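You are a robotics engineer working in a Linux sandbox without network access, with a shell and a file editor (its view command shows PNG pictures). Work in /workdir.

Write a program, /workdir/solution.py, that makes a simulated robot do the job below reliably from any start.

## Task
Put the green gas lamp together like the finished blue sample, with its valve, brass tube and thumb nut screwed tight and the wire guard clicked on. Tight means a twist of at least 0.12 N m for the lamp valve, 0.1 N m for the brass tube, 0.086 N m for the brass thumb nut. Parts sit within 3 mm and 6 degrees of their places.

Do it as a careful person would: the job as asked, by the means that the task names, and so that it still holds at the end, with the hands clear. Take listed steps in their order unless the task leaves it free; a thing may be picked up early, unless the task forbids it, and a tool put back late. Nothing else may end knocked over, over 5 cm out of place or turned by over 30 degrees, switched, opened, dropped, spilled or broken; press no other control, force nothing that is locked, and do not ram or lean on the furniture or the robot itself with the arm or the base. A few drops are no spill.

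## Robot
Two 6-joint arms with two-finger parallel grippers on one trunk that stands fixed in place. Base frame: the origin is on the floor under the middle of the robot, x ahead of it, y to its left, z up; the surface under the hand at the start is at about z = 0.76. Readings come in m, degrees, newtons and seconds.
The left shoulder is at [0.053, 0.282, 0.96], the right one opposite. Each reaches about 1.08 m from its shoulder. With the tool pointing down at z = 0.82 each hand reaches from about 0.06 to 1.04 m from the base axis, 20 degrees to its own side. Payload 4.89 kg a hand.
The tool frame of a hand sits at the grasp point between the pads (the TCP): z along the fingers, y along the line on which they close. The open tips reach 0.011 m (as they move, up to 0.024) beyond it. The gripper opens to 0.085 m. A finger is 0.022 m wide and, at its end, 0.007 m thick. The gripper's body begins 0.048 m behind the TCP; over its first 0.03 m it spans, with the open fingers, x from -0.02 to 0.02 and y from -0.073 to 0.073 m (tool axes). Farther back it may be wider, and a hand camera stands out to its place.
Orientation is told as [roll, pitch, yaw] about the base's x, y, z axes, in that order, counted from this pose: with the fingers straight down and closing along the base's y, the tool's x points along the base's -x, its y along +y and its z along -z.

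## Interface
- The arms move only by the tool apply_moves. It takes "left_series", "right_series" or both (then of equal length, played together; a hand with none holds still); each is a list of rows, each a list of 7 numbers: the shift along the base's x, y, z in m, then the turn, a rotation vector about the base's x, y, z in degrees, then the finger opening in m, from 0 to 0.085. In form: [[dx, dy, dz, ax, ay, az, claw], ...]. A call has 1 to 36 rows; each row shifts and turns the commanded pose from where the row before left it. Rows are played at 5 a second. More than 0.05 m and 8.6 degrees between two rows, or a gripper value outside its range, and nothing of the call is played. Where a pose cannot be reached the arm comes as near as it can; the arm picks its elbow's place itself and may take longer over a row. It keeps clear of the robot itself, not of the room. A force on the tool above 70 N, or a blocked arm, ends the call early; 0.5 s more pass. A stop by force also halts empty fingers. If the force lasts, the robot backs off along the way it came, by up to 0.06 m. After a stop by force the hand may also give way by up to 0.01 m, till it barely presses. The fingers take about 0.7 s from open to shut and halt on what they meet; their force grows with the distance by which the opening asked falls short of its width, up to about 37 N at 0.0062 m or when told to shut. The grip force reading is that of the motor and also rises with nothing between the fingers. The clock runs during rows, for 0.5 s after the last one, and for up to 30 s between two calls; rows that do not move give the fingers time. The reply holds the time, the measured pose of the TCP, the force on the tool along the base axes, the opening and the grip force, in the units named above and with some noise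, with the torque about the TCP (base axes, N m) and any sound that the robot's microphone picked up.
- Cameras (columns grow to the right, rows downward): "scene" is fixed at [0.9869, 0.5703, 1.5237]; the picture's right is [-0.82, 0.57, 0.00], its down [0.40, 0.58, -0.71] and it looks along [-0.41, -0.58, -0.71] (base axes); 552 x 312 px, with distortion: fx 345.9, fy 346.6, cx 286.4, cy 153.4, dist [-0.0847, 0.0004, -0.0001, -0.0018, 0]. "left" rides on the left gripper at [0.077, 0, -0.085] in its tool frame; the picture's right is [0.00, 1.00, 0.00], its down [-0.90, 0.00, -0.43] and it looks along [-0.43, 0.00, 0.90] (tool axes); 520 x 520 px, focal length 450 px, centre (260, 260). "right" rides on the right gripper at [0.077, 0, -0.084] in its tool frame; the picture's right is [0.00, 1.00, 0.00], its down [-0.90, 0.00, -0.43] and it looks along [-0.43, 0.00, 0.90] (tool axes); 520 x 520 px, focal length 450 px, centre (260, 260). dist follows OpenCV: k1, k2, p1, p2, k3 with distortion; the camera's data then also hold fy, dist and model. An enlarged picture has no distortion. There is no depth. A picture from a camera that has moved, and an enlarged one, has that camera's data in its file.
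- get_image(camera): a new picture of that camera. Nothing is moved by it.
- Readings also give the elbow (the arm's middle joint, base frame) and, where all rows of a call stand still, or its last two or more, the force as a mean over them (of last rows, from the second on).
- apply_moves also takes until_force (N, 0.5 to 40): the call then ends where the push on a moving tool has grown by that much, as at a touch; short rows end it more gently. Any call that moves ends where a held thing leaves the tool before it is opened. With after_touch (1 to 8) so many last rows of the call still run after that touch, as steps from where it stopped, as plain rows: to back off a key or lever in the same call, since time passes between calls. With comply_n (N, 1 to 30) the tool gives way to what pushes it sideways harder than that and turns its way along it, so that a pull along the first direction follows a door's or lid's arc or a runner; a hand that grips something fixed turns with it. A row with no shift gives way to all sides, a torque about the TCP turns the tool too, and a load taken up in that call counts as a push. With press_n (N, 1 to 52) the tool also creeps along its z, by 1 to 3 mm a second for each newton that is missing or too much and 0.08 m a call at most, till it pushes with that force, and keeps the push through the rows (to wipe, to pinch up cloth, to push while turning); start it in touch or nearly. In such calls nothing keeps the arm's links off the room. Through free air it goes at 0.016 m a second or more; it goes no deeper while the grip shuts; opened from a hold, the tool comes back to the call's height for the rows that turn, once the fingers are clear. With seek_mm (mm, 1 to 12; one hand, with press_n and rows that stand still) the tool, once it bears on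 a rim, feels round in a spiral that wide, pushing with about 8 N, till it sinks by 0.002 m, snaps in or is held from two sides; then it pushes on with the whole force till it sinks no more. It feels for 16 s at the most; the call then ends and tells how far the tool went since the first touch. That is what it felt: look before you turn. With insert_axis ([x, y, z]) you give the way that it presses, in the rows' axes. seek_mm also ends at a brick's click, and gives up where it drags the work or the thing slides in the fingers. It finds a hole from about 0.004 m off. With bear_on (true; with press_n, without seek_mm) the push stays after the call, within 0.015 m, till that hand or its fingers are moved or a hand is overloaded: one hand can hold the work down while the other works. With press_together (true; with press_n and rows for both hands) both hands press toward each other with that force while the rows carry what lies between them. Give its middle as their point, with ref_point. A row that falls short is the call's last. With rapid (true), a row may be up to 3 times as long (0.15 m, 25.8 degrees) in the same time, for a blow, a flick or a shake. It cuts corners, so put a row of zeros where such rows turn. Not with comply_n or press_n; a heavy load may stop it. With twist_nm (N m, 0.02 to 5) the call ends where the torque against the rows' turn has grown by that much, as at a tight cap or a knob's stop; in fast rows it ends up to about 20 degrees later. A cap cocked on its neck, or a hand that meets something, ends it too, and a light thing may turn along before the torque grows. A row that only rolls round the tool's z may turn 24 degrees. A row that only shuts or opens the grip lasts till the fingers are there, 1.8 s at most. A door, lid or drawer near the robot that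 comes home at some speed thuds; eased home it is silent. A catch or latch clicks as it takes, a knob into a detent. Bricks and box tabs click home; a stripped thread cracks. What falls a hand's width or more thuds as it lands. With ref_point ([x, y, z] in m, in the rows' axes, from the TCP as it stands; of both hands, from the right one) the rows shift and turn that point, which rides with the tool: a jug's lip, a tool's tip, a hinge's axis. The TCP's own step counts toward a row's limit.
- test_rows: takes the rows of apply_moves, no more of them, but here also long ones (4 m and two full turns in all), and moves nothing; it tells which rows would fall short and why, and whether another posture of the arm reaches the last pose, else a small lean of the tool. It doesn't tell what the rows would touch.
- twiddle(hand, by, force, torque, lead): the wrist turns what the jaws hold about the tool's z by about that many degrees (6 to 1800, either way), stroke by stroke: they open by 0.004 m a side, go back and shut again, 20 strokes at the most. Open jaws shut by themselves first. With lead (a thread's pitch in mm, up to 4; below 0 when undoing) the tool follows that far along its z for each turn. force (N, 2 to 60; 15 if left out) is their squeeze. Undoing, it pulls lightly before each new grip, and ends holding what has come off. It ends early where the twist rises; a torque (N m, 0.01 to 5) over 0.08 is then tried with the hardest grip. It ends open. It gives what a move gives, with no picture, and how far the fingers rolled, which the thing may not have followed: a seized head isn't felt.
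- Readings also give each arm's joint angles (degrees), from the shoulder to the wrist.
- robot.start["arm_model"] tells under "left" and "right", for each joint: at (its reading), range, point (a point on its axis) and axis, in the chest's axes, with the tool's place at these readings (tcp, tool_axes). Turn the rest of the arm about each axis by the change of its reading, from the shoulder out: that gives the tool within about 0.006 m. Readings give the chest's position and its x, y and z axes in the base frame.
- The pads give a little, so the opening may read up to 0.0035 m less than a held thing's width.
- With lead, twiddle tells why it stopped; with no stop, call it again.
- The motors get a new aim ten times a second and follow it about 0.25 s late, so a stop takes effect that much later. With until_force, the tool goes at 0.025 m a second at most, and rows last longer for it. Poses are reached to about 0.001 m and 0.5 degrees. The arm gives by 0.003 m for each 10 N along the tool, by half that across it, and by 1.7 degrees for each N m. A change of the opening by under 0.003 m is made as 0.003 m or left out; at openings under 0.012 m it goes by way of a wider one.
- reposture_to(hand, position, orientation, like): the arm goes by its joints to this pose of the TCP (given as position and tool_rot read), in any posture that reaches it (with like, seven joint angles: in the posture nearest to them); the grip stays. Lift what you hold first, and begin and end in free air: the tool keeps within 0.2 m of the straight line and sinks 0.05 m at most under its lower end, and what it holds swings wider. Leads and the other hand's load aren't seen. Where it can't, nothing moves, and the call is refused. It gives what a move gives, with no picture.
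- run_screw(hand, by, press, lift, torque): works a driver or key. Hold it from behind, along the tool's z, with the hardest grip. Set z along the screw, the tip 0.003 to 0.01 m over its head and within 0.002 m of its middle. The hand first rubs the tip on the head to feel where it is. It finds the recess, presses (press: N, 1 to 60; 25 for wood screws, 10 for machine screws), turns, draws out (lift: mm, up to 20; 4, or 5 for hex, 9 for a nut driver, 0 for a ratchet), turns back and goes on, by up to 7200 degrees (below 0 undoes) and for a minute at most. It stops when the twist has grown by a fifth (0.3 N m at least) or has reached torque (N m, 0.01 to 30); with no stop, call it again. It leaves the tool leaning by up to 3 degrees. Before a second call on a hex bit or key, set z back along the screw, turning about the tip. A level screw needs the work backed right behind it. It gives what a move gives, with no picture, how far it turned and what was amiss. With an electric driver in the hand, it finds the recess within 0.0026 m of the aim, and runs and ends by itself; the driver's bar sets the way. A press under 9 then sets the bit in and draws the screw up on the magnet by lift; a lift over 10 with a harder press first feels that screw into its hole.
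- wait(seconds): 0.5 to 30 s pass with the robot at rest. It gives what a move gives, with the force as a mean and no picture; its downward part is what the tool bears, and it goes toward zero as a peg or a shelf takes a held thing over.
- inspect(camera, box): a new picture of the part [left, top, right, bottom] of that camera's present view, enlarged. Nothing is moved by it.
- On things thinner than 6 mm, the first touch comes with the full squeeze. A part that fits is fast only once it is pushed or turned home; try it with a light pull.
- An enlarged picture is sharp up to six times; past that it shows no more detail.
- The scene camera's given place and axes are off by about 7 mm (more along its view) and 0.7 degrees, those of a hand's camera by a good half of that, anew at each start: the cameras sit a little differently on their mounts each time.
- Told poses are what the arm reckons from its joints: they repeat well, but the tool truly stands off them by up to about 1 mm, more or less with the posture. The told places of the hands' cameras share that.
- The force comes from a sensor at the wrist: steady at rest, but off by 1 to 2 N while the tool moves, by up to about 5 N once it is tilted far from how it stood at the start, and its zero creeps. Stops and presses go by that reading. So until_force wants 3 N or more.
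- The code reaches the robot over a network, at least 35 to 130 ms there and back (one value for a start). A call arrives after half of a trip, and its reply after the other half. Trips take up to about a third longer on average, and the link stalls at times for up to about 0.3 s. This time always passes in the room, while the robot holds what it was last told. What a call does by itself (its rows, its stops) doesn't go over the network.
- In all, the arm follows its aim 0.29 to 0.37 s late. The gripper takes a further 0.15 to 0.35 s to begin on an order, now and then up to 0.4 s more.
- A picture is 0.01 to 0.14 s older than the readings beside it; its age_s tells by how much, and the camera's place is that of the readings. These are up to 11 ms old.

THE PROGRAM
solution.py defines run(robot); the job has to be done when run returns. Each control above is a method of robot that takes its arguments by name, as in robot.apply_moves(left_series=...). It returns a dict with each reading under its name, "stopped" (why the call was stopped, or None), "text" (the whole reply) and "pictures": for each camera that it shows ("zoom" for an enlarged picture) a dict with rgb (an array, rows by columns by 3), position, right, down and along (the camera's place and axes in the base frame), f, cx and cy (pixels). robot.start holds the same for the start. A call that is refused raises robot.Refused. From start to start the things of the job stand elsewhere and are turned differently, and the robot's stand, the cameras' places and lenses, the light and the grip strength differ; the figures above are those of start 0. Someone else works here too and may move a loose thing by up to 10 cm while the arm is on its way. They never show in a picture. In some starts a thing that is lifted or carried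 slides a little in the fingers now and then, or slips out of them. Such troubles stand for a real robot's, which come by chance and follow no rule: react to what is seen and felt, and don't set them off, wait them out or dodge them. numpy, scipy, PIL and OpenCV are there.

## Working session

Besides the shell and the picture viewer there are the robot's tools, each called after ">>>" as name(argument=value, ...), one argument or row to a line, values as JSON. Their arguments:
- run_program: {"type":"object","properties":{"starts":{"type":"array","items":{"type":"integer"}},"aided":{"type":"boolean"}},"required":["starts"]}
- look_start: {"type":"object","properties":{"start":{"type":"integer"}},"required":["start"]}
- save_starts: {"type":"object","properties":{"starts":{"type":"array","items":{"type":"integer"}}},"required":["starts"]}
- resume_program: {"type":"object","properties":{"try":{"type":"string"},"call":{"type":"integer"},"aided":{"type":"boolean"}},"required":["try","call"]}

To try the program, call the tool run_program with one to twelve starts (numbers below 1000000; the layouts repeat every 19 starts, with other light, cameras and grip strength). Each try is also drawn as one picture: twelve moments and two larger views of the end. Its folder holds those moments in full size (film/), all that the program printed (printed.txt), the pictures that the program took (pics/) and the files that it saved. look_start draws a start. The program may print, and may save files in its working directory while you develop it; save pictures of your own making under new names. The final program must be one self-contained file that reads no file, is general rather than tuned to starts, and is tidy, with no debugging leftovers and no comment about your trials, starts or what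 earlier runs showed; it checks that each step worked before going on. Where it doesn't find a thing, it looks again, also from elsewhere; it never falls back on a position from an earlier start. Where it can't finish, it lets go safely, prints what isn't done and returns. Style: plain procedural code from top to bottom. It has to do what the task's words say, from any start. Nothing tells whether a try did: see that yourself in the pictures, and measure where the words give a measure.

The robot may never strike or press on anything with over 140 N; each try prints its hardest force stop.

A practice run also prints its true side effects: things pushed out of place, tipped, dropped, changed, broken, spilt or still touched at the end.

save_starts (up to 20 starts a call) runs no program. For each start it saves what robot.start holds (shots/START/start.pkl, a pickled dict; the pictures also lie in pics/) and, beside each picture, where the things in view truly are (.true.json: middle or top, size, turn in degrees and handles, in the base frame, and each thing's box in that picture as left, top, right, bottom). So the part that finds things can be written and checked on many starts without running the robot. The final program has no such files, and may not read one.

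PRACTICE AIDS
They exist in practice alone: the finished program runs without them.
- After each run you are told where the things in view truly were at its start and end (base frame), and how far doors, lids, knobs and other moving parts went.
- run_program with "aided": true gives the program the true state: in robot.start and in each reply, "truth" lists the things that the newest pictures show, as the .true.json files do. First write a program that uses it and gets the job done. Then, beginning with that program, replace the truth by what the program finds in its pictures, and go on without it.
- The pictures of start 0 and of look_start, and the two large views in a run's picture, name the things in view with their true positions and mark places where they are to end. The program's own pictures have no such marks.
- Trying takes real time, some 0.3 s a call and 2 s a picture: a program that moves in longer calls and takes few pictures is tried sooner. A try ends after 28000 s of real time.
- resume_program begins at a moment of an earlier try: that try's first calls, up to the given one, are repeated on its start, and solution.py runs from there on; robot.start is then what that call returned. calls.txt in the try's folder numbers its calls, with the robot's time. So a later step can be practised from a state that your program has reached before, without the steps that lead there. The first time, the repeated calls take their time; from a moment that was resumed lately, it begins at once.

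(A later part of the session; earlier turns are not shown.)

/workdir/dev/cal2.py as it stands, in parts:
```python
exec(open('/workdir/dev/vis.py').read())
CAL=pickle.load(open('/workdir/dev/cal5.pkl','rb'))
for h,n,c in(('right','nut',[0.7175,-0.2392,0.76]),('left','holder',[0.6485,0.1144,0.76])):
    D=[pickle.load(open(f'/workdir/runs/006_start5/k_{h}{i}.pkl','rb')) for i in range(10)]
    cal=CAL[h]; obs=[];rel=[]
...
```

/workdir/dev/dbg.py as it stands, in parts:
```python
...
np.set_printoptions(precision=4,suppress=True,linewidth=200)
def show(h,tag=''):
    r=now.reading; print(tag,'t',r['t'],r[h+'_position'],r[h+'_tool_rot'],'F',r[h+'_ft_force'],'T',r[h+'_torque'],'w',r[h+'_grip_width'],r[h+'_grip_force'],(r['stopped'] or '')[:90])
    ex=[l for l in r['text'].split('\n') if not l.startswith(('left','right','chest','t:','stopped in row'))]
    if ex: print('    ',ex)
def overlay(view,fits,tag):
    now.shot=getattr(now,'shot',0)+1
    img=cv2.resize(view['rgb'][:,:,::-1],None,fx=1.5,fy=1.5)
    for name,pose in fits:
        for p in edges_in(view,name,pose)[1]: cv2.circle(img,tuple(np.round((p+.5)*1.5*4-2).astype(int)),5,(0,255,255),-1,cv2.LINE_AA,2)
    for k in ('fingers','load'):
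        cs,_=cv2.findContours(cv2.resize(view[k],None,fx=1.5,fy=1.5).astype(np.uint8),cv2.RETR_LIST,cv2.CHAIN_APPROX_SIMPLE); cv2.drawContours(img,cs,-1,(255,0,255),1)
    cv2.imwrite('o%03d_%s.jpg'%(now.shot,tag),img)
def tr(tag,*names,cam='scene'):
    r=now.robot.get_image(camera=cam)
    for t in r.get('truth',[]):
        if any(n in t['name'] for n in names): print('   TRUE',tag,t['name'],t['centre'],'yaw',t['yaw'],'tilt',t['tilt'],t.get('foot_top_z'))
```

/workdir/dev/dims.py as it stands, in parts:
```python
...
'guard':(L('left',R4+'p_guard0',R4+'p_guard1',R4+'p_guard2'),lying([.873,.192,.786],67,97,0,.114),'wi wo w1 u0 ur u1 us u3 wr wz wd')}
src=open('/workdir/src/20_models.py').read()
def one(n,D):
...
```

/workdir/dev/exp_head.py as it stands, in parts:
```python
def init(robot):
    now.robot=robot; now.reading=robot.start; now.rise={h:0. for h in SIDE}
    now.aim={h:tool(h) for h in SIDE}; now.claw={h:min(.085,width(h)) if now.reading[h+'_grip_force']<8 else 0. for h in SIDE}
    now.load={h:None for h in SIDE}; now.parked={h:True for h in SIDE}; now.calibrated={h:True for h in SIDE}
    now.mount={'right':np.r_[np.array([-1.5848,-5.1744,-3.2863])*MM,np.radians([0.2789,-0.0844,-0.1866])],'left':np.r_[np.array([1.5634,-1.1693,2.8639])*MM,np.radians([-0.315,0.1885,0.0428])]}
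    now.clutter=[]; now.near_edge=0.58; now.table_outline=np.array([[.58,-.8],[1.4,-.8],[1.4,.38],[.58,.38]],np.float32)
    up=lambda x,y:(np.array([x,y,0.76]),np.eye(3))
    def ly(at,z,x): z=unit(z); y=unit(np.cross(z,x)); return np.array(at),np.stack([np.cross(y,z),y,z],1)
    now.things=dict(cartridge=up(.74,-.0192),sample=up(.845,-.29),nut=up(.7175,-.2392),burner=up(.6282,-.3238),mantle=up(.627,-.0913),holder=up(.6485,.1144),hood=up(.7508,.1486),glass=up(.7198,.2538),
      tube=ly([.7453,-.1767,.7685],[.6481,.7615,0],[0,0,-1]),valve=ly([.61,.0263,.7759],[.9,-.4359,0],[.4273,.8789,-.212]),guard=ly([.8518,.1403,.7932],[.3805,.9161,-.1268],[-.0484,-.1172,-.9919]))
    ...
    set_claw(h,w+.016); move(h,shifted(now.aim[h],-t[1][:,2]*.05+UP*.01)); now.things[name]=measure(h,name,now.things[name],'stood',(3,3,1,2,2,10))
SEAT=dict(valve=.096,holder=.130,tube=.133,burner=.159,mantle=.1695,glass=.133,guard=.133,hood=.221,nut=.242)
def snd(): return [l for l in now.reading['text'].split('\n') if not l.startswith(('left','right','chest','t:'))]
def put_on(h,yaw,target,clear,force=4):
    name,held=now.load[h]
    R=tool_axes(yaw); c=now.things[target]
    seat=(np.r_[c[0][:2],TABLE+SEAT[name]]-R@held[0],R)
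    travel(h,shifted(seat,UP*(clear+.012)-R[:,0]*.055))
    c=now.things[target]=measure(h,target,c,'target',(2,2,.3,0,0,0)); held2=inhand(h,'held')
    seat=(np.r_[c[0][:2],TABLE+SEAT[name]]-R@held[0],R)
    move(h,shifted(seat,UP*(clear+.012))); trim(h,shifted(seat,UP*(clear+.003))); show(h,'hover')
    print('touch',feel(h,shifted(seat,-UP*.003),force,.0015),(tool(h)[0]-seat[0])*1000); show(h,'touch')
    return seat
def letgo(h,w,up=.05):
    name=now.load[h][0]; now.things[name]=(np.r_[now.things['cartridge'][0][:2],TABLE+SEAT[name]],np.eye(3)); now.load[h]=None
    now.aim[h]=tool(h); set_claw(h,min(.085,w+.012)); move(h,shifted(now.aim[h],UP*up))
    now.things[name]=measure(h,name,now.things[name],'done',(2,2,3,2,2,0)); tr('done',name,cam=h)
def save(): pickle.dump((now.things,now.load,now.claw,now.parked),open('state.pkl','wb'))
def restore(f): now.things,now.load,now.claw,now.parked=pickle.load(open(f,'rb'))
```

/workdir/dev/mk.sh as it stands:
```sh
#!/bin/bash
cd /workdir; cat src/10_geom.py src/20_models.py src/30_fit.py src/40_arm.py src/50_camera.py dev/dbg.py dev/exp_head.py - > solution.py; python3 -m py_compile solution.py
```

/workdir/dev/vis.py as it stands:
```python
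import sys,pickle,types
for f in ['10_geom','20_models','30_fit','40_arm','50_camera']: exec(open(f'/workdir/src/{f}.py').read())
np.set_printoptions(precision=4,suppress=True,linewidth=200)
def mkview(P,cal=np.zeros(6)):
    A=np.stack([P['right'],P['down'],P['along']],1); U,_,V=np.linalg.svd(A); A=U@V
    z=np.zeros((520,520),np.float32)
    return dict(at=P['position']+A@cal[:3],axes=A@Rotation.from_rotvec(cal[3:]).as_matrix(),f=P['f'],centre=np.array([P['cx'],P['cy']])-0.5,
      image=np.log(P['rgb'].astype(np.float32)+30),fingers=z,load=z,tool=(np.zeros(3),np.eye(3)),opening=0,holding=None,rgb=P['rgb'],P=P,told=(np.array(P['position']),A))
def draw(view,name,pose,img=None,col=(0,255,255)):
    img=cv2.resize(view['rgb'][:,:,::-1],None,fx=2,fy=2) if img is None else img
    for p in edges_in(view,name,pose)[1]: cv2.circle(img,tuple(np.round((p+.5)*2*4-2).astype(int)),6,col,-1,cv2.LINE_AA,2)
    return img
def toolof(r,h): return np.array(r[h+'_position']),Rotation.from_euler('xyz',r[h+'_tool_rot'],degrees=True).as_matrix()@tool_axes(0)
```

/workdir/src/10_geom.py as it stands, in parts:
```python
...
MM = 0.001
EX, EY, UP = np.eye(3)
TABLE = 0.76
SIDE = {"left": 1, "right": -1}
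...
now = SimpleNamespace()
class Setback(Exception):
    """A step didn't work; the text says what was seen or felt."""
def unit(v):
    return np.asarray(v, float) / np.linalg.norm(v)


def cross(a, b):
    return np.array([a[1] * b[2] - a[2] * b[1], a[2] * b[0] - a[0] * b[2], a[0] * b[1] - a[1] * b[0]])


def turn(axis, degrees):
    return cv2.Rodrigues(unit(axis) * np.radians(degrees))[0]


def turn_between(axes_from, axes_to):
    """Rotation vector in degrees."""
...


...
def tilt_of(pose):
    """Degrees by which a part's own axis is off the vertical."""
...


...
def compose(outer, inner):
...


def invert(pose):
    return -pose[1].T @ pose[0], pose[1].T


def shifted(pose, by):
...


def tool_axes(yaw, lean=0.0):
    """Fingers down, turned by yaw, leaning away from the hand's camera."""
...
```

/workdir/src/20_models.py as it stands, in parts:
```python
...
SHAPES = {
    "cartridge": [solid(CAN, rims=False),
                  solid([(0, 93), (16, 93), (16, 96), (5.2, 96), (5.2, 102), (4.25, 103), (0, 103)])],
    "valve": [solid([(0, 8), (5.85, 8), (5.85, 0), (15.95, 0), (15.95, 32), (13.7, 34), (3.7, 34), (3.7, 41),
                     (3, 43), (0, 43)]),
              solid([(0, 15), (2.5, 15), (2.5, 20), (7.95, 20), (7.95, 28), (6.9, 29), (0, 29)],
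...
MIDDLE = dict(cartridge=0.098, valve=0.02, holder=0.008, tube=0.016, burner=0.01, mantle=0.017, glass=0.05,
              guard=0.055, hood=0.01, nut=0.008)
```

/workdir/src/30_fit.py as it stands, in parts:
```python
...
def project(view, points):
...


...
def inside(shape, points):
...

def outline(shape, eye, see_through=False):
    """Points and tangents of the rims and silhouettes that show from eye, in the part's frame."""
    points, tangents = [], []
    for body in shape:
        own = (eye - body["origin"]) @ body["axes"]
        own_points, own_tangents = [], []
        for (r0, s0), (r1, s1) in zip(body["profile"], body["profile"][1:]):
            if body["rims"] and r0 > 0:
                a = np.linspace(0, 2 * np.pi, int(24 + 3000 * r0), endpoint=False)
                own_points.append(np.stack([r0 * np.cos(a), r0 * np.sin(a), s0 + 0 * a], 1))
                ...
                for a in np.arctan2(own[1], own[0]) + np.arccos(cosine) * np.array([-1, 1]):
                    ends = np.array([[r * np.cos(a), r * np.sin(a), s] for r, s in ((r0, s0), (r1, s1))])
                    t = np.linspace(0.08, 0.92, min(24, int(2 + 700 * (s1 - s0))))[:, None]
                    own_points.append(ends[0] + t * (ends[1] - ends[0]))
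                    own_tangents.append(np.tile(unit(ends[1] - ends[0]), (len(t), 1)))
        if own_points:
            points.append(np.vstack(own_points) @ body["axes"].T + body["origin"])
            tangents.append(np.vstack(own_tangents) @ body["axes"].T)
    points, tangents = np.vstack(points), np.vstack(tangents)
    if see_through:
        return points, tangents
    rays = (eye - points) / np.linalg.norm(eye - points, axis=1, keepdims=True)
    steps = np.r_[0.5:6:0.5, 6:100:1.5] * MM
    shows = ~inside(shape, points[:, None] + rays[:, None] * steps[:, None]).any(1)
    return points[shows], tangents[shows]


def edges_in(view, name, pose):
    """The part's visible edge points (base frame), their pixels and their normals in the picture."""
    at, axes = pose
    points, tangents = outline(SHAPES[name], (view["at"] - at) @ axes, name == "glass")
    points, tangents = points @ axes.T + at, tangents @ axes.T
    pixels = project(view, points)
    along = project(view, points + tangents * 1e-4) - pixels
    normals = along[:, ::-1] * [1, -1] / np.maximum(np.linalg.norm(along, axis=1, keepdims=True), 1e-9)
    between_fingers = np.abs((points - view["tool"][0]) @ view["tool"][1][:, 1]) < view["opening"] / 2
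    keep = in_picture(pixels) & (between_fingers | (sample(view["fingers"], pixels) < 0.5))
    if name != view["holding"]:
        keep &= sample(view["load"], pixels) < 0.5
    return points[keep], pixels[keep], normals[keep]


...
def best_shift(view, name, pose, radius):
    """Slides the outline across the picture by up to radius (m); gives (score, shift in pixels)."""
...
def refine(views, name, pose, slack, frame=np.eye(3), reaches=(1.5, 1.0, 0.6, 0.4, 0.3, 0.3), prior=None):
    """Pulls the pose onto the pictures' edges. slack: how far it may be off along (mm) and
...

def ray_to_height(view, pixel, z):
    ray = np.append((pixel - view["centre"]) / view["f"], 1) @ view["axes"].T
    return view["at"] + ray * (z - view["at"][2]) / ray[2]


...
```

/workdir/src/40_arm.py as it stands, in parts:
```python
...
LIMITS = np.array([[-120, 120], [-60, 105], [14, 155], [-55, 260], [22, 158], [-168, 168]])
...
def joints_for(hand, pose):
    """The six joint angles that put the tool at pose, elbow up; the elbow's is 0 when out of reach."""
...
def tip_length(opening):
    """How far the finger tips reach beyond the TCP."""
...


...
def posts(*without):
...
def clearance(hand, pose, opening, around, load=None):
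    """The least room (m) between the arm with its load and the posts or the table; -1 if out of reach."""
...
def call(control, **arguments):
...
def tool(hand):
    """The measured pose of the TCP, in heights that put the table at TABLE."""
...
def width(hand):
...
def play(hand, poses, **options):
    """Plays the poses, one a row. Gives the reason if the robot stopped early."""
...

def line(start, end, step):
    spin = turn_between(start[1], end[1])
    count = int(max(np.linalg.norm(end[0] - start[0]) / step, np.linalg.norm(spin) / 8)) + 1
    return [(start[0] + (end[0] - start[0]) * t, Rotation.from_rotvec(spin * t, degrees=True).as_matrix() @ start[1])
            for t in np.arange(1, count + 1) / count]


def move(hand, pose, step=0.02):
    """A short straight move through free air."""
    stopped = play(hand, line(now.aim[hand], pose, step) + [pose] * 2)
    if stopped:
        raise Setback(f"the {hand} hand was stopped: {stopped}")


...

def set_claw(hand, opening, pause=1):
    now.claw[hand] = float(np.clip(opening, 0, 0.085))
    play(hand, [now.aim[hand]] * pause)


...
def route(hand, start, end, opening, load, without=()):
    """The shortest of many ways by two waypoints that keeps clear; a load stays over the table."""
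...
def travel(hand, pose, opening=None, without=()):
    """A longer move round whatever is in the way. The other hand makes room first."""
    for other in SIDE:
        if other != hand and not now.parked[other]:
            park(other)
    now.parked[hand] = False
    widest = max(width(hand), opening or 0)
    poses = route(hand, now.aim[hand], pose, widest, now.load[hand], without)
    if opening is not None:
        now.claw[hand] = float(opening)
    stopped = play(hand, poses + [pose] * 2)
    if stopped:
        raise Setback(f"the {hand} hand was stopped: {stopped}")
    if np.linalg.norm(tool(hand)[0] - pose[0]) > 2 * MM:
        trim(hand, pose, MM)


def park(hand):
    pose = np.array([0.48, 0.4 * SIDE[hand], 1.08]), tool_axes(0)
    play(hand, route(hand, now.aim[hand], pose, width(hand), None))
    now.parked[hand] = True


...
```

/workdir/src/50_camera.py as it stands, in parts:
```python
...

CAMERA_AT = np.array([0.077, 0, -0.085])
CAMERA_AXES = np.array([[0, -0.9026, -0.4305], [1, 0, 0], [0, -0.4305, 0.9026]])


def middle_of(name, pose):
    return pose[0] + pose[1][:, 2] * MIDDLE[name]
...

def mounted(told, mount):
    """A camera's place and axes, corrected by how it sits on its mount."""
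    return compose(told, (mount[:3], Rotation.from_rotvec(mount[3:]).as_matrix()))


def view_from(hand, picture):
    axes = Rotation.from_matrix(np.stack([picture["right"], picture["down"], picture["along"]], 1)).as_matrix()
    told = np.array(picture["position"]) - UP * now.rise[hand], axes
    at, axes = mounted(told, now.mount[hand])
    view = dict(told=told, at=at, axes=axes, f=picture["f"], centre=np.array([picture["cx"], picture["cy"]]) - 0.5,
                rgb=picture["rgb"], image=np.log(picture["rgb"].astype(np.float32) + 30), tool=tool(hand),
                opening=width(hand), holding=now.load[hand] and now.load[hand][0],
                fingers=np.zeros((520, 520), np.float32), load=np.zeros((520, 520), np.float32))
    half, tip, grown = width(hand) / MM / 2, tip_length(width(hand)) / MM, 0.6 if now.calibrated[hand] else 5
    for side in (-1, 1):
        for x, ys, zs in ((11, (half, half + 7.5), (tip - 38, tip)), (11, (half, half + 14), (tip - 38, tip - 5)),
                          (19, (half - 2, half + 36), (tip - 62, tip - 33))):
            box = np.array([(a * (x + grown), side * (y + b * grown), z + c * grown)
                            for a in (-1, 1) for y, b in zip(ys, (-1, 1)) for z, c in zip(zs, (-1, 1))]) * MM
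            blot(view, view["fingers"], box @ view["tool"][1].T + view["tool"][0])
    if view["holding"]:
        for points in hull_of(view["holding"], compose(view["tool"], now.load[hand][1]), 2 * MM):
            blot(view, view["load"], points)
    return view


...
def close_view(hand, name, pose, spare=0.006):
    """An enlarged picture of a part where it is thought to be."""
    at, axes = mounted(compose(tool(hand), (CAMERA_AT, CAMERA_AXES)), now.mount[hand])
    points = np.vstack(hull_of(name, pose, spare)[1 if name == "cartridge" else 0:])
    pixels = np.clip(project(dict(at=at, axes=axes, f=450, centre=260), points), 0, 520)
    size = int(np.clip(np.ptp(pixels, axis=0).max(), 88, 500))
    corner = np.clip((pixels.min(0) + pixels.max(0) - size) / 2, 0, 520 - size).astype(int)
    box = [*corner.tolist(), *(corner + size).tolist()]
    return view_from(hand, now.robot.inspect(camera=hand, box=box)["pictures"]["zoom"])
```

>>> resume_program(
  try="012_start5",
  call=73,
  aided=true,
)

```text
start 5: the program ran to its end; ended at 263 s after 37 calls; force stops 0; side effects: wj gallery is still touched; picture: runs/014_start5/film.png
truly, at the start (base frame, m): green gas cartridge middle [0.755, -0.02, 0.811], turned -90.0 degrees; glass holder middle [0.647, 0.115, 0.767], turned -92.0 degrees; clay burner middle [0.628, -0.325, 0.77], turned 167.0 degrees; gas mantle middle [0.627, -0.092, 0.776], turned 33.0 degrees; lamp glass middle [0.719, 0.254, 0.799], turned 81.0 degrees; green lamp hood middle [0.75, 0.149, 0.771], turned 1.0 degrees; lamp valve middle [0.631, 0.023, 0.774], turned 64.0 degrees; brass tube middle [0.757, -0.164, 0.768], turned 51.0 degrees; wire guard middle [0.873, 0.192, 0.786], turned 67.0 degrees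; brass thumb nut middle [0.718, -0.24, 0.766], turned -71.0 degrees; finished blue gas lamp middle [0.86, -0.29, 0.887], turned -90.0 degrees
truly, at the end (base frame, m): green gas cartridge middle [0.753, -0.002, 0.811], turned -51.0 degrees; glass holder middle [0.742, -0.066, 0.919], turned -122.0 degrees; clay burner middle [0.628, -0.325, 0.77], turned 167.0 degrees; lamp glass middle [0.719, 0.254, 0.799], turned 81.0 degrees; green lamp hood middle [0.75, 0.149, 0.771], turned 1.0 degrees; lamp valve middle [0.74, -0.018, 0.878], turned -13.0 degrees; brass tube middle [0.757, -0.164, 0.768], turned 51.0 degrees; wire guard middle [0.873, 0.192, 0.786], turned 67.0 degrees; brass thumb nut middle [0.718, -0.24, 0.766], turned -71.0 degrees; finished blue gas lamp middle [0.86, -0.29, 0.887], turned -90.0 degrees; marmalade jar middle [1.03, -0.05, 0.822], turned -90.0 degrees; salt shaker middle [1.04, -0.17, 0.804], turned 90.0 degrees; pepper mill middle [1.02, -0.25, 0.85], turned 90.0 degrees; butter dish lid middle [1.06, 0.17, 0.804], turned 100.0 degrees; butter dish middle [1.06, 0.17, 0.768], turned 100.0 degrees; dial middle [0.92, 0.32, 0.808], turned to 0.0 degrees (shut 0.0, open 355.0)
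truly, parts that move: dial turns from 0 (shut) to 355 (open) degrees: 0 at the start, 0 to 0 on the way, 0 at the end
a                        true [0. 0.] cam [0. 0. 0.] tcp [0. 0. 0.] [0. 0. 0.]
[0.03 0.   0.  ]         true [ 0.2  -0.21] cam [ 0.2 -0.2  0.1] tcp [ 0.2 -0.2  0.2] [-0.    0.01 -0.  ]
[-0.03 -0.   -0.  ]      true [ 0.32 -0.27] cam [ 0.4 -0.3  0.4] tcp [ 0.3 -0.3  0.4] [ 0.01  0.01 -0.  ]
[0.   0.03 0.  ]         true [-0.05 -0.37] cam [ 0.  -0.4 -0.1] tcp [-0.1 -0.4 -0.1] [ 0.    0.   -0.01]
[-0.   -0.03 -0.  ]      true [0.03 0.2 ] cam [ 0.1  0.2 -0.1] tcp [0.1 0.2 0. ] [ 0.01  0.   -0.  ]
[0.   0.   0.03]         true [-0.06  0.21] cam [0.  0.2 0.1] tcp [-0.1  0.2  0.2] [ 0.   -0.   -0.01]
[0.018 0.018 0.018]      true [ 0.17 -0.08] cam [ 0.2 -0.1  0. ] tcp [ 0.2 -0.1  0.1] [-0.    0.01 -0.  ]
[0.004 0.    0.   ]      true [0.24 0.11] cam [0.3 0.1 0.4] tcp [0.2 0.1 0.5] [-0.    0.   -0.01]
[-0.004 -0.    -0.   ]   true [0.26 0.18] cam [0.3 0.2 0.3] tcp [0.3 0.2 0.3] [ 0.    0.01 -0.  ]
[0.    0.004 0.   ]      true [0.23 0.12] cam [0.3 0.1 0.1] tcp [0.2 0.1 0.1] [-0.    0.01 -0.  ]
[-0.    -0.004 -0.   ]   true [0.23 0.15] cam [ 0.3  0.1 -0.1] tcp [0.2 0.2 0. ] [ 0.    0.01 -0.  ]
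[0.    0.    0.004]      true [0.18 0.15] cam [ 0.2  0.2 -0.1] tcp [0.2 0.2 0. ] [-0.    0.   -0.01]
[0.0024 0.0024 0.0024]   true [0.15 0.13] cam [0.2 0.1 0.3] tcp [0.1 0.1 0.3] [-0.    0.   -0.01]
[0.03 0.   0.  ]         true [-0.07 -0.24] cam [ 0.  -0.2 -0.2] tcp [-0.1 -0.2 -0.1] [-0.    0.   -0.01]
[-0.03 -0.   -0.  ]      true [0.1  0.15] cam [ 0.1  0.2 -0.2] tcp [ 0.1  0.2 -0.1] [ 0.01  0.   -0.01]
[0.   0.03 0.  ]         true [0.23 0.28] cam [0.3 0.3 0.4] tcp [0.2 0.3 0.4] [ 0.    0.   -0.01]
[-0.   -0.03 -0.  ]      true [-0.23 -0.18] cam [-0.2 -0.2  0.2] tcp [-0.2 -0.2  0.3] [ 0.01  0.   -0.01]
[0.   0.   0.03]         true [ 0.36 -0.07] cam [ 0.4 -0.1  0.1] tcp [0.4 0.  0.2] [ 0.   -0.   -0.01]
[0.018 0.018 0.018]      true [ 0.18 -0.07] cam [ 0.5 -0.1  0.6] tcp [ 0.1 -0.1  0.5] [-0.01 -0.   -0.01]
```

```bash
cd /workdir
python3 - <<'E'
s=open('/workdir/src/40_arm.py').read()
a=s.index('def move(hand'); b=s.index('def set_claw')
s=s[:a]+'''def glide(hand, poses):
    """Plays poses in free air, lets the arm settle and takes note of what it falls short by."""
    stopped = play(hand, poses + poses[-1:] * 2)
    if stopped:
        raise Setback(f"the {hand} hand was stopped: {stopped}")
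    off = np.linalg.norm(tool(hand)[0] - poses[-1][0])
    if off > 0.008:
        now.aim[hand] = tool(hand)
        raise Setback(f"the {hand} hand fell {off / MM:.0f} mm short")
    now.aim[hand] = between(poses[-1], tool(hand), 0.5 if off < MM else 1)


def move(hand, pose, step=0.02):
    glide(hand, line(now.aim[hand], pose, step))


def feel(hand, pose, force, step=0.002):
    """Moves straight toward pose till something pushes back; tells whether it did."""
    return bool(play(hand, line(now.aim[hand], pose, step), until_force=force))


'''+s[b:]
a=s.index('def line(start'); b=s.index('def glide')
s=s[:a]+'''def between(start, end, share):
    spin = Rotation.from_rotvec(turn_between(start[1], end[1]) * share, degrees=True).as_matrix()
    return start[0] + (end[0] - start[0]) * share, spin @ start[1]


def line(start, end, step):
    count = int(max(np.linalg.norm(end[0] - start[0]) / step, np.linalg.norm(turn_between(start[1], end[1])) / 8)) + 1
    return [between(start, end, share) for share in np.arange(1, count + 1) / count]


'''+s[b:]
a=s.index('    stopped = play(hand, poses + [pose] * 2)'); b=s.index('def park')
s=s[:a]+"    glide(hand, poses)\n\n\n"+s[b:]
s=s.replace("    play(hand, route(hand, now.aim[hand], pose, width(hand), None))\n","    glide(hand, route(hand, now.aim[hand], pose, width(hand), None))\n")
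open('/workdir/src/40_arm.py','w').write(s)

s=open('/workdir/src/50_camera.py').read()
a=s.index('def mounted'); b=s.index('    half, tip, grown')
s=s[:a]+'''def camera_of(hand, pose):
    """A hand's camera with its tool at pose."""
    at, axes = compose(pose, now.mount[hand])
    return dict(at=at, axes=axes, f=450, centre=259.5)


def view_from(hand, picture):
    view = dict(camera_of(hand, tool(hand)), f=picture["f"], centre=np.array([picture["cx"], picture["cy"]]) - 0.5,
                rgb=picture["rgb"], image=np.log(picture["rgb"].astype(np.float32) + 30), hand=hand, tool=tool(hand),
                opening=width(hand), holding=now.load[hand] and now.load[hand][0],
                fingers=np.zeros((520, 520), np.float32), load=np.zeros((520, 520), np.float32))
'''+s[b:]
s=s.replace('''    at, axes = mounted(compose(tool(hand), (CAMERA_AT, CAMERA_AXES)), now.mount[hand])
''','').replace("project(dict(at=at, axes=axes, f=450, centre=260), points)","project(camera_of(hand, tool(hand)), points)")
s=s.replace('''CAMERA_AT = np.array([0.077, 0, -0.085])
CAMERA_AXES = np.array([[0, -0.9026, -0.4305], [1, 0, 0], [0, -0.4305, 0.9026]])


''','')
open('/workdir/src/50_camera.py','w').write(s)

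s=open('/workdir/src/30_fit.py').read()
a=s.index('def ray_to_height')
s=s[:a]+'''def ray_to_plane(view, pixel, point, normal=UP):
    ray = np.append((pixel - view["centre"]) / view["f"], 1) @ view["axes"].T
    return view["at"] + ray * ((point - view["at"]) @ normal) / (ray @ normal)


def slide(view, name, pose, radius, normal=UP):
    """The pose shifted in a plane by up to radius to where its outline matches best, and the score."""
    score, shift = best_shift(view, name, pose, radius)
    middle = middle_of(name, pose)
    return shifted(pose, ray_to_plane(view, project(view, middle) + shift, middle, normal) - middle), score
'''
s=s.replace("    points, tangents = np.vstack(points), np.vstack(tangents)\n","    points, tangents = np.vstack(points + [np.zeros((0, 3))]), np.vstack(tangents + [np.zeros((0, 3))])\n")
open('/workdir/src/30_fit.py','w').write(s)
E
cat > src/60_handle.py <<'E'


# ---------------------------------------------------------------- ways to take hold of a part
# A grasp is (width, the part's pose in the tool frame).

# Standing: width, and height of the finger tips over the part's foot (mm).
TOP_GRIPS = dict(cartridge=(10.4, 97.3), valve=(32, 10), holder=(56.3, 5), tube=(17, 8), burner=(22, 2.5),
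                 mantle=(20.7, 5), glass=(50, 48), guard=(17.8, 86), hood=(22, 11.5), nut=(21.7, 2.5))
# Lying: width, the pads' least distance from the foot, their depth under the axis (mm), and the
# range of the hand's slant toward the part's top (degrees).
SIDE_GRIPS = dict(valve=[(45.5, 3, 13, -40, 55)], tube=[(17, 3, 6, -40, 55)], burner=[(22, 2, 6, -40, 30)],
                  mantle=[(20.7, 3, 7, -40, 55)], glass=[(50, 15, 15, -40, 40)], nut=[(21.7, 2, 8.5, -40, 30)],
                  guard=[(17.8, 86, 16, 20, 55), (64, 2, 16, -40, 30)])
FRAIL = ("mantle", "glass")
PAD = 0.011  # half a pad's width
SPARE = 0.014  # by how much the fingers open wider than the part


def top_grasps(name, pose, leans=(0,)):
    size, height = np.array(TOP_GRIPS[name]) * MM
    yaws = np.arange(-180, 180, 15)
    if name == "valve":
        yaws = np.degrees(np.arctan2(pose[1][1, 0], pose[1][0, 0])) + np.array([0, 15, -15, 180, 165, 195])
    for lean in leans:
        for yaw in yaws:
            axes = tool_axes(yaw, lean)
            tip = pose[0] + UP * height
            if lean:
                lower = axes[:, 0] * -np.sign(axes[2, 0])
                tip = tip + unit(lower * [1, 1, 0]) * 0.006 - lower * PAD
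            yield size, compose(invert((tip - axes[:, 2] * tip_length(size), axes)), pose)


def side_grasps(name, pose, slants):
    along = pose[1][:, 2]
    across = unit(cross(UP, along))
    over = cross(along, across)
    aside = across * np.sign(across @ pose[1][:, 0]) * 0.0068 if name == "valve" else 0
    for slant in slants:
        sine, cosine = np.sin(np.radians(slant)), np.cos(np.radians(slant))
        z = -along * sine - over * cosine
        for size, start, depth, least, most in SIDE_GRIPS.get(name, []):
            tip = pose[0] + aside + along * (start * MM + PAD * cosine) + over * (PAD * abs(sine) - depth * MM)
            for y in (across, -across) if least <= slant <= most else ():
                at = tip - z * tip_length(size * MM), np.stack([cross(y, z), y, z], 1)
                yield size * MM, compose(invert(at), pose)


def tool_for(pose, held):
    """Where the tool is when the part that it holds is at pose."""
    return compose(pose, invert(held))


def backed(pose, by):
    return shifted(pose, -pose[1][:, 2] * by)


def room_for(hand, grasp, pose, around):
    """The least room (m) for a hand that comes to a part at pose or leaves it there."""
    at = tool_for(pose, grasp[1])
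    room = clearance(hand, at, grasp[0] + SPARE, around)
    for other in (backed(at, 0.06), shifted(at, UP * 0.04)):
        if room > 0:
            room = min(room, clearance(hand, other, grasp[0] + SPARE, around))
    return room


def strain(hand, pose):
    """A small cost (as m of room) for postures near the joints' ends."""
    joints = joints_for(hand, pose)
    spare = np.minimum(joints - LIMITS[:, 0], LIMITS[:, 1] - joints)
    return 0.004 * np.exp(-spare / 20).sum() + 2e-5 * abs(joints[5])


def ranked(grasps, pose, around, hands=SIDE):
    """(merit, hand, grasp) for all that have room, the best first."""
    found = []
    for grasp in grasps:
        for hand in hands:
            room = room_for(hand, grasp, pose, around)
            if room > 0.004:
                found.append((min(room, 0.02) - strain(hand, tool_for(pose, grasp[1])), hand, grasp))
    return sorted(found, key=lambda entry: -entry[0])


# ---------------------------------------------------------------- looking closely

def level_frame(pose):
    """Axes along and across a lying part, and up."""
    along = unit(pose[1][:, 2] * [1, 1, 0]) if tilt_of(pose) > 20 else EX
    return np.stack([along, cross(UP, along), UP], 1)


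def slack_of(name, pose):
    """How a part that rests on the table can be off, in its level frame."""
    keyed = 8 * (name in ("valve", "guard"))
    return (3, 3, 0.3, keyed, 0.5, 5) if 20 < tilt_of(pose) < 160 else (3, 3, 0.3, 0, 0, keyed)


def measure(hand, name, pose, radius=0.008):
    """The exact pose of a part that is near pose, from an enlarged picture."""
    view = close_view(hand, name, pose, radius)
    pose, _ = slide(view, name, pose, radius)
    pose, match = refine([view], name, pose, slack_of(name, pose), level_frame(pose))
    if match < 0.5:
        raise Setback(f"the {name} doesn't show where it was")
    return pose


def look_pose(hand, pose, opening, load=None, without=()):
    """The pose shifted so that the camera looks more nearly along the fingers at what is under them."""
    around = posts(*without)
    for by in (0.055, 0.04, 0.02):
        aside = shifted(pose, -pose[1][:, 0] * by)
        if min(clearance(hand, between(pose, aside, share), opening, around, load) for share in (0.5, 1)) > 0.006:
            return aside
    return pose


def check_hold(hand):
    """Measures how the part sits in the fingers."""
    name, held = now.load[hand]
    if width(hand) < now.size[hand] - 0.004:
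        raise Setback(f"the {name} has left the fingers")
    expected = compose(tool(hand), held)
    view = close_view(hand, name, expected, 0.008)
    keyed = 6 * (name in ("valve", "guard"))
    frame, spin = (tool(hand)[1], (0.7, 1.5, keyed)) if abs(held[1][2, 2]) > 0.98 else (tool(hand)[1], (3, 3, 3))
    start, _ = slide(view, name, expected, 0.006, unit(middle_of(name, expected) - view["at"]))
    pose, match = refine([view], name, start, (1.5, 1, 0.3, *spin), frame, prior=expected)
    if np.linalg.norm(middle_of(name, pose) - middle_of(name, expected)) > 1.8 * MM or match < 0.5:
        pose, match = refine([view], name, start, (4, 1.5, 6, 2, 8, max(spin[2], 1)), frame, (3, 2, 1.5, 1, 0.6, 0.4, 0.3, 0.3), expected)
    if match > 0.45:
        now.load[hand] = name, compose(invert(tool(hand)), pose)


# ---------------------------------------------------------------- picking up and setting down

def pick(hand, name, grasp):
    size, held = grasp
    back = 0.075 if name in ("glass", "guard") else 0.06
    at = tool_for(now.things[name], held)
    travel(hand, look_pose(hand, backed(at, back), size + SPARE), size + SPARE)
    pose = now.things[name] = measure(hand, name, now.things[name])
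    at = tool_for(pose, held)
    glide(hand, line(now.aim[hand], backed(at, back), 0.02) + line(backed(at, back), backed(at, 0.04), 0.01))
    if feel(hand, at, 5, 0.004) and np.linalg.norm(tool(hand)[0] - at[0]) > 2.5 * MM:
        raise Setback(f"the fingers met something on their way to the {name}")
    set_claw(hand, size - 0.005 if name in FRAIL else 0)
    if not -0.0035 < width(hand) - size < 0.002:
        raise Setback(f"the fingers shut to {width(hand) / MM:.0f} mm on the {name}")
    place, axes = compose(invert(tool(hand)), now.things.pop(name))
    now.load[hand], now.size[hand] = (name, (np.array([place[0], held[0][1], place[2]]), axes)), width(hand)
    move(hand, shifted(now.aim[hand], UP * (0.008 if name == "cartridge" else 0.03)), 0.006)


def let_go(hand, pose, back=0.06):
    name = now.load[hand][0]
    now.things[name], now.load[hand] = pose, None
    set_claw(hand, now.size[hand] + SPARE)
    move(hand, backed(now.aim[hand], back), 0.012)


def set_down(hand, pose):
    name = now.load[hand][0]
    travel(hand, shifted(tool_for(pose, now.load[hand][1]), UP * 0.03))
    check_hold(hand)
    at = tool_for(pose, now.load[hand][1])
    move(hand, shifted(at, UP * 0.008), 0.008)
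    if not feel(hand, shifted(at, -UP * 0.006), 4, 0.0012):
        raise Setback(f"the {name} didn't touch the table")
    let_go(hand, pose)
    now.things[name] = measure(hand, name, pose)
E
python3 - <<'E'
import pickle,numpy as np
exec(open('/workdir/dev/vis.py').read())
# mounts for start 5 in the new form (tool frame), fitted on the TCP readings
CAL=pickle.load(open('/workdir/dev/cal5.pkl','rb')); out={}
for h,n,c in(('right','nut',[0.7175,-0.2392,0.76]),('left','holder',[0.6485,0.1144,0.76])):
    D=[pickle.load(open(f'/workdir/runs/006_start5/k_{h}{i}.pkl','rb')) for i in range(10)]
    obs=[];Ts=[]
    for d in D:
        v=mkview(d[0],CAL[h]); pose,m=refine([v],n,(np.array(c),np.eye(3)),[3,3,1,0,0,0]); obs.append((middle_of(n,pose)-v['at'])@v['axes']); Ts.append(toolof(d[2],h))
    m0=compose(invert(Ts[0]),mkview(D[0][0])['told'])
    M=lambda x:compose(m0,(x[:3],Rotation.from_rotvec(x[3:6]).as_matrix()))
    def res(x):
        r=[x[:3]/0.004*0.1,x[3:6]/0.007*0.1]
        for T,o in zip(Ts,obs):
            at,A=compose(T,M(x)); l=(np.array([x[6],x[7],0.76+MIDDLE[n]])-at)@A; r.append((l[:2]/l[2]-o[:2]/o[2])*l[2]*1000)
        return np.concatenate(r)
    s=least_squares(res,np.r_[np.zeros(6),c[:2]],x_scale=0.001); print(h,s.fun[6:].std(),s.x[6:]); at,A=M(s.x)
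    print(repr(h)+': (np.array(%s),Rotation.from_rotvec(%s).as_matrix()),'%(at.round(5).tolist(),Rotation.from_matrix(A).as_rotvec().round(5).tolist()))
E
```

```text
right 0.07285351179502379 [ 0.7178 -0.2403]
'right': (np.array([0.08318, -0.00181, -0.08559]),Rotation.from_rotvec([-0.34459, -0.34615, 1.53892]).as_matrix()),
left 0.07242817302320266 [0.6474 0.1147]
'left': (np.array([0.07672, 0.00139, -0.08197]),Rotation.from_rotvec([-0.35631, -0.34928, 1.54147]).as_matrix()),
```

```bash
cd /workdir; python3 - <<'E'
s=open('/workdir/dev/exp_head.py').read()
a=s.index("    now.mount="); b=s.index("    now.clutter")
s=s[:a]+"    now.size={}; now.mount={'right': (np.array([0.08318, -0.00181, -0.08559]),Rotation.from_rotvec([-0.34459, -0.34615, 1.53892]).as_matrix()),'left': (np.array([0.07672, 0.00139, -0.08197]),Rotation.from_rotvec([-0.35631, -0.34928, 1.54147]).as_matrix())}\n"+s[b:]
s=s[:s.index('def measure')]+'''
SEAT=dict(valve=.096,holder=.130,tube=.133,burner=.159,mantle=.1695,glass=.133,guard=.133,hood=.221,nut=.242)
def save(tag): pickle.dump((now.things,now.load,now.claw,now.parked,now.size),open('state_%s.pkl'%tag,'wb')); print('SAVED',tag,now.reading['t'])
def restore(f): now.things,now.load,now.claw,now.parked,now.size=pickle.load(open(f,'rb'))
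def standup(name,spot):
    p=now.things[name]; around=posts(name); best=None
    for m,h,g in ranked(side_grasps(name,p,(20,30,40,50)),p,around)[:6]:
        for yaw in range(0,360,20):
            t=(np.array([*spot,.76]),turn(UP,yaw)); r=min(room_for(h,g,t,around)-strain(h,tool_for(t,g[1])),.02)
            if best is None or min(r,m)>best[0]: best=(min(r,m),h,g,t)
    m,h,g,t=best; print('standup',name,h,m,joints_for(h,tool_for(p,g[1])),joints_for(h,tool_for(t,g[1])))
    pick(h,name,g); show(h,'picked'); set_down(h,t)
def fetch(name,hands=SIDE):
    p=now.things[name]; m,h,g=ranked(top_grasps(name,p),p,posts(name),hands)[0]; print('fetch',name,h,m); pick(h,name,g); show(h,'picked'); return h
def put_on(h,target,clear,force=4,over=.003):
    name,held=now.load[h]; c=now.things[target]; around=posts()
    def seat_for(R): return np.r_[now.things[target][0][:2],TABLE+SEAT[name]]-R@now.load[h][1][0],R
    opts=[]
    for yaw in range(-180,180,15):
        hov=shifted(seat_for(tool_axes(yaw)),UP*(clear+.012)); lp=shifted(hov,-hov[1][:,0]*.055)
        opts.append((min(clearance(h,hov,width(h),around),clearance(h,lp,width(h),around),.02)-strain(h,hov)-strain(h,lp),yaw))
    yaw=max(opts)[1]; R=tool_axes(yaw); hov=shifted(seat_for(R),UP*(clear+.012))
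    travel(h,shifted(hov,-R[:,0]*.055))
    now.things[target]=measure(h,target,c,.004); check_hold(h)
    seat=seat_for(R); move(h,shifted(seat,UP*(clear+.012))); move(h,shifted(seat,UP*(clear+.004))); print('hover',(tool(h)[0]-seat[0])*1000)
    print('touch',feel(h,shifted(seat,-UP*over),force,.0015),(tool(h)[0]-seat[0])*1000); show(h,'touch')
    return seat
def done(h,back=.06):
    name=now.load[h][0]; now.aim[h]=tool(h); p=(np.r_[now.things['cartridge'][0][:2],TABLE+SEAT[name]],np.eye(3)); let_go(h,p,back)
    v=close_view(h,name,p); q,m=refine([v],name,p,(2,2,3,2,2,8*(name=='guard')),reaches=(2,1.5,1,.6,.4,.3,.3)); tr('done',name,cam=h)
'''
open('/workdir/dev/exp_head.py','w').write(s)
s=open('/workdir/dev/dbg.py').read()
s+='''
_refine=refine
def refine(views,name,pose,*a,**k):
    p,m=_refine(views,name,pose,*a,**k)
    if views[0]['f']>460:
        ref=(a[3] if len(a)>3 else k.get('prior')) or pose
        overlay(views[0],[(name,p)],name); print('  o%03d fit %s%s at'%(now.shot,name,' HELD'*(views[0]['holding']==name)),p[0],'d',((p[0]-ref[0])*1000).round(2),turn_between(ref[1],p[1]).round(1),'m %.2f'%m)
    return p,m
'''
s=s.replace("def show(h,tag=''):\n    r=now.reading; print(tag,","def show(h,tag=''):\n    r=now.reading; print(' ',tag,")
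open('/workdir/dev/dbg.py','w').write(s)
E
sed -i 's#src/50_camera.py#src/50_camera.py src/60_handle.py#' dev/mk.sh
bash dev/mk.sh <<'E'
def run(robot):
    init(robot); now.parked['left']=False
    L=np.array([.742,-.0118,.76]); now.things.update(cartridge=(L,np.eye(3)),valve=(L+UP*.096,turn(UP,-103)),holder=(L+UP*.130,np.eye(3)))
    standup('tube',(.70,-.17)); save('a')
    h=fetch('tube',['right']); seat=put_on(h,'valve',.006)
    a=now.aim[h]=tool(h)
    for k in range(3):
        play(h,[(a[0],turn(UP,-d-60*k)@a[1]) for d in (20,40,60)]+[(a[0],turn(UP,-60-60*k)@a[1])],press_n=4); print((tool(h)[0]-seat[0])*1000); show(h,'turn')
    save('b')
    for k in range(2):
        call('twiddle',hand=h,by=1440,force=15,torque=.13,lead=1.25); show(h,'tw'); print((tool(h)[0]-seat[0])*1000)
        if now.reading['stopped']: break
    done(h); save('c')
E
```

```text
(no output)
```

>>> resume_program(
  try="012_start5",
  call=85,
  aided=true,
)

```text
start 5: the program crashed; ended at 288 s after 22 calls; force stops 0; side effects: wj tube is still touched; picture: runs/015_start5/film.png
truly, at the start (base frame, m): green gas cartridge middle [0.755, -0.02, 0.811], turned -90.0 degrees; glass holder middle [0.647, 0.115, 0.767], turned -92.0 degrees; clay burner middle [0.628, -0.325, 0.77], turned 167.0 degrees; gas mantle middle [0.627, -0.092, 0.776], turned 33.0 degrees; lamp glass middle [0.719, 0.254, 0.799], turned 81.0 degrees; green lamp hood middle [0.75, 0.149, 0.771], turned 1.0 degrees; lamp valve middle [0.631, 0.023, 0.774], turned 64.0 degrees; brass tube middle [0.757, -0.164, 0.768], turned 51.0 degrees; wire guard middle [0.873, 0.192, 0.786], turned 67.0 degrees; brass thumb nut middle [0.718, -0.24, 0.766], turned -71.0 degrees;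 finished blue gas lamp middle [0.86, -0.29, 0.887], turned -90.0 degrees
truly, at the end (base frame, m): green gas cartridge middle [0.753, -0.002, 0.811], turned -51.0 degrees; glass holder middle [0.742, -0.012, 0.898], turned -123.0 degrees; clay burner middle [0.628, -0.325, 0.77], turned 167.0 degrees; gas mantle middle [0.627, -0.092, 0.776], turned 33.0 degrees; lamp glass middle [0.719, 0.254, 0.799], turned 81.0 degrees; green lamp hood middle [0.75, 0.149, 0.771], turned 1.0 degrees; lamp valve middle [0.74, -0.018, 0.878], turned -13.0 degrees; brass tube middle [0.795, 0.003, 0.928], turned -140.0 degrees; wire guard middle [0.873, 0.192, 0.786], turned 67.0 degrees; brass thumb nut middle [0.718, -0.24, 0.766], turned -71.0 degrees; marmalade jar middle [1.03, -0.05, 0.822], turned -90.0 degrees; finished blue gas lamp middle [0.86, -0.29, 0.887], turned -90.0 degrees; salt shaker middle [1.04, -0.17, 0.804], turned 90.0 degrees; butter dish lid middle [1.06, 0.17, 0.804], turned 100.0 degrees; pepper mill middle [1.02, -0.25, 0.85], turned 90.0 degrees; butter dish middle [1.06, 0.17, 0.768], turned 100.0 degrees
truly, parts that move: dial turns from 0 (shut) to 355 (open) degrees: 0 at the start, 0 to 0 on the way, 0 at the end
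standup tube right 0.004478249148357767 [ 13.7928  55.8515  57.2348  96.6408 101.5428 145.8669] [ -5.5954  60.8349 115.9852 239.3382  47.8301 160.7506]
  o001 fit tube at [ 0.7458 -0.1779  0.7689] d [0.14 0.14 0.43] [-0.   0.   0.1] m 0.85
  picked t 252.5 [0.7604, -0.1614, 0.8193] [-0.2, -20.3, -130.1] F [0.1, -0.1, 1.1] T [0.06, -0.01, -0.02] w 0.0167 42.6 
  o002 fit tube HELD at [ 0.7005 -0.1699  0.7903] d [0.25 0.19 0.25] [ 0.2 -0.1 -0. ] m 0.87
  o003 fit tube at [ 0.7008 -0.1696  0.7602] d [-0.23 -0.02  0.2 ] [-0. -0.  0.] m 0.92
SAVED a 265.8
fetch tube right 0.01943674633706593
  o004 fit tube at [ 0.701  -0.1698  0.7602] d [0.09 0.18 0.04] [-0. -0.  0.] m 0.80
  picked t 282.6 [0.7012, -0.1705, 0.8217] [-0.1, 0.0, 15.1] F [0.0, -0.5, 0.0] T [0.07, 0.02, -0.01] w 0.0167 42.4 
  o005 fit valve at [ 0.7421 -0.012   0.8561] d [-0.08 -0.03  0.07] [-0.  -0.   1.7] m 0.15
Traceback (most recent call last):
  File "solution.py", line 816, in run
    h=fetch('tube',['right']); seat=put_on(h,'valve',.006)
                                    ~~~~~~^^^^^^^^^^^^^^^^
  File "solution.py", line 805, in put_on
    now.things[target]=measure(h,target,c,.004); check_hold(h)
                       ~~~~~~~^^^^^^^^^^^^^^^^^
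  File "solution.py", line 675, in measure
    raise Setback(f"the {name} doesn't show where it was")
<run_path>.Setback: the valve doesn't show where it was
```

```bash
cd /workdir; python3 - <<'E'
s=open('/workdir/src/30_fit.py').read()
s=s.replace('''def outline(shape, eye, see_through=False):
    """Points and tangents of the rims and silhouettes that show from eye, in the part's frame."""''','''def outline(shape, eye, hiding):
    """Points and tangents of the rims and silhouettes that show from eye, in the part's frame."""''')
s=s.replace('''    if see_through:
        return points, tangents
''','')
s=s.replace("shows = ~inside(shape, points","shows = ~inside(hiding, points")
s=s.replace('''    points, tangents = outline(SHAPES[name], (view["at"] - at) @ axes, name == "glass")
''','''    hiding = [dict(body, origin=body["origin"] + UP * (SEAT[other] - SEAT[name]))
              for other in (now.built if name in now.built else [name]) if other != "glass" for body in SHAPES[other]]
    points, tangents = outline(SHAPES[name], (view["at"] - at) @ axes, hiding)
''')
open('/workdir/src/30_fit.py','w').write(s)
s=open('/workdir/src/20_models.py').read()
s=s.replace("(3.7, 34), (3.7, 41),","(3.9, 34), (3.9, 41),")
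s+='''# Heights of the parts' feet over the table in the finished lamp.
SEAT = dict(cartridge=0, valve=0.096, holder=0.13, tube=0.133, burner=0.159, mantle=0.1695, glass=0.133, guard=0.133,
            hood=0.221, nut=0.242)
'''
open('/workdir/src/20_models.py','w').write(s)
s=open('/workdir/dev/exp_head.py').read()
s=s.replace("SEAT=dict(valve=.096,holder=.130,tube=.133,burner=.159,mantle=.1695,glass=.133,guard=.133,hood=.221,nut=.242)\n","")
s=s.replace("now.size={};","now.size={}; now.built=['cartridge'];").replace("now.parked,now.size","now.parked,now.size,now.built").replace("let_go(h,p,back)","let_go(h,p,back); now.built.append(name)")
open('/workdir/dev/exp_head.py','w').write(s)
E
echo "now.built=[]" >> dev/vis.py
tail -22 runs/015_start5/calls.txt | head -14
bash dev/mk.sh <<'E'
def run(robot):
    init(robot); now.parked['right']=False; now.built+=['valve','holder']
    L=np.array([.742,-.0118,.76]); now.things.update(cartridge=(L,np.eye(3)),valve=(L+UP*.096,turn(UP,-103)),holder=(L+UP*.130,np.eye(3)),tube=(np.array([.7008,-.1696,.76]),np.eye(3)))
    h=fetch('tube',['right']); seat=put_on(h,'valve',.006)
    a=now.aim[h]=tool(h)
    for k in range(3):
        play(h,[(a[0],turn(UP,-d-60*k)@a[1]) for d in (20,40,60)]+[(a[0],turn(UP,-60-60*k)@a[1])],press_n=4); print((tool(h)[0]-seat[0])*1000); show(h,'turn')
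    save('b')
    for k in range(2):
        call('twiddle',hand=h,by=1440,force=15,torque=.13,lead=1.25); show(h,'tw'); print((tool(h)[0]-seat[0])*1000)
        if now.reading['stopped']: break
    done(h); save('c')
E
```

```text
86 236.8 s apply_moves
87 243.6 s apply_moves
88 243.7 s inspect
89 245.9 s apply_moves
90 248.8 s apply_moves
91 250.2 s apply_moves
92 252.5 s apply_moves
93 257.3 s apply_moves
94 257.3 s inspect
95 259.1 s apply_moves
96 261.7 s apply_moves
97 263.4 s apply_moves
98 265.8 s apply_moves
99 265.8 s inspect
```

>>> resume_program(
  try="015_start5",
  call=99,
  aided=true,
)

```text
start 5: the program ran to its end; ended at 385 s after 21 calls; force stops 0; side effects: none; picture: runs/016_start5/film.png
truly, at the start (base frame, m): green gas cartridge middle [0.755, -0.02, 0.811], turned -90.0 degrees; glass holder middle [0.647, 0.115, 0.767], turned -92.0 degrees; clay burner middle [0.628, -0.325, 0.77], turned 167.0 degrees; gas mantle middle [0.627, -0.092, 0.776], turned 33.0 degrees; lamp glass middle [0.719, 0.254, 0.799], turned 81.0 degrees; green lamp hood middle [0.75, 0.149, 0.771], turned 1.0 degrees; lamp valve middle [0.631, 0.023, 0.774], turned 64.0 degrees; brass tube middle [0.757, -0.164, 0.768], turned 51.0 degrees; wire guard middle [0.873, 0.192, 0.786], turned 67.0 degrees; brass thumb nut middle [0.718, -0.24, 0.766], turned -71.0 degrees; finished blue gas lamp middle [0.86, -0.29, 0.887], turned -90.0 degrees
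truly, at the end (base frame, m): green gas cartridge middle [0.753, -0.002, 0.811], turned -51.0 degrees; glass holder middle [0.742, -0.012, 0.898], turned -126.0 degrees; clay burner middle [0.628, -0.325, 0.77], turned 167.0 degrees; gas mantle middle [0.627, -0.092, 0.776], turned 33.0 degrees; lamp glass middle [0.719, 0.254, 0.799], turned 81.0 degrees; green lamp hood middle [0.75, 0.149, 0.771], turned 1.0 degrees; lamp valve middle [0.739, -0.018, 0.878], turned -17.0 degrees; brass tube middle [0.741, -0.011, 0.911], turned -139.0 degrees; wire guard middle [0.873, 0.192, 0.786], turned 67.0 degrees; brass thumb nut middle [0.718, -0.24, 0.766], turned -71.0 degrees; marmalade jar middle [1.03, -0.05, 0.822], turned -90.0 degrees; finished blue gas lamp middle [0.86, -0.29, 0.887], turned -90.0 degrees; salt shaker middle [1.04, -0.17, 0.804], turned 90.0 degrees; pepper mill middle [1.02, -0.25, 0.85], turned 90.0 degrees; butter dish lid middle [1.06, 0.17, 0.804], turned 100.0 degrees; dial middle [0.92, 0.32, 0.808], turned to 0.0 degrees (shut 0.0, open 355.0)
truly, parts that move: dial turns from 0 (shut) to 355 (open) degrees: 0 at the start, 0 to 0 on the way, 0 at the end
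fetch tube right 0.019436632152792892
  o001 fit tube at [ 0.7007 -0.1698  0.7602] d [-0.12 -0.18  0.2 ] [-0.  0. -0.] m 0.80
  picked t 282.3 [0.7012, -0.1694, 0.8227] [0.2, 0.0, 15.1] F [0.2, -0.9, -0.3] T [0.12, 0.04, 0.0] w 0.0167 42.6 
  o002 fit valve at [ 0.7421 -0.012   0.8562] d [-0.14 -0.09  0.2 ] [-0. -0.  0.] m 0.63
  o003 fit tube HELD at [0.7953 0.0025 0.9109] d [ 0.04  0.04 -0.08] [0.1 0.1 0. ] m 0.89
hover [ 0.0209 -0.1167 10.4147]
touch True [-0.0791 -0.2167  4.1147]
  touch t 292.7 [0.7422, -0.0122, 0.9298] [-0.2, 0.1, 15.1] F [0.6, -2.3, 0.7] T [0.12, 0.15, 0.0] w 0.0167 43.0 stopped in row 6 (right hand): the force on the tool changed by as much as was asked; the 
[-0.1791 -0.3167  4.0147]
  turn t 294.2 [0.7421, -0.0123, 0.9297] [-0.2, -0.1, -45.3] F [-0.2, -4.3, 4.5] T [0.09, 0.15, 0.02] w 0.0167 42.6 
[-0.2791 -0.3167  3.8147]
  turn t 295.7 [0.742, -0.0123, 0.9295] [-0.1, -0.1, -105.5] F [-0.7, -4.0, 2.6] T [0.06, 0.07, 0.02] w 0.0167 42.5 
[-0.4791 -0.0167  3.6147]
  turn t 297.1 [0.7418, -0.012, 0.9293] [0.0, -0.2, -154.3] F [-3.8, -3.6, 3.2] T [0.0, 0.08, 0.01] w 0.0167 42.3 
SAVED b 297.1
  tw t 358.9 [0.7412, -0.0121, 0.9264] [0.1, 0.9, -133.9] F [0.3, -0.7, -0.1] T [0.1, 0.05, 0.0] w 0.0255 0.1 
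     ['fingers rolled: 880.0', 'strokes: 6']
[-1.0791 -0.1167  0.7147]
  tw t 381.4 [0.7413, -0.0121, 0.9267] [-0.4, -0.4, 72.0] F [-0.3, -0.5, 0.2] T [0.08, -0.03, -0.01] w 0.0255 0.0 the twist at the wrist rose to the torque asked for
     ['fingers rolled: 32.0', 'strokes: 2', 'stopped: the twist at the wrist rose to the torque asked for']
[-0.9791 -0.1167  1.0147]
  o004 fit tube at [ 0.7414 -0.0117  0.8936] d [-0.57  0.13  0.56] [ 0. -0.  0.] m 0.88
   TRUE done brass tube [0.741, -0.011, 0.911] yaw -139.0 tilt 0 [0.893, 0.928]
SAVED c 385.1
```

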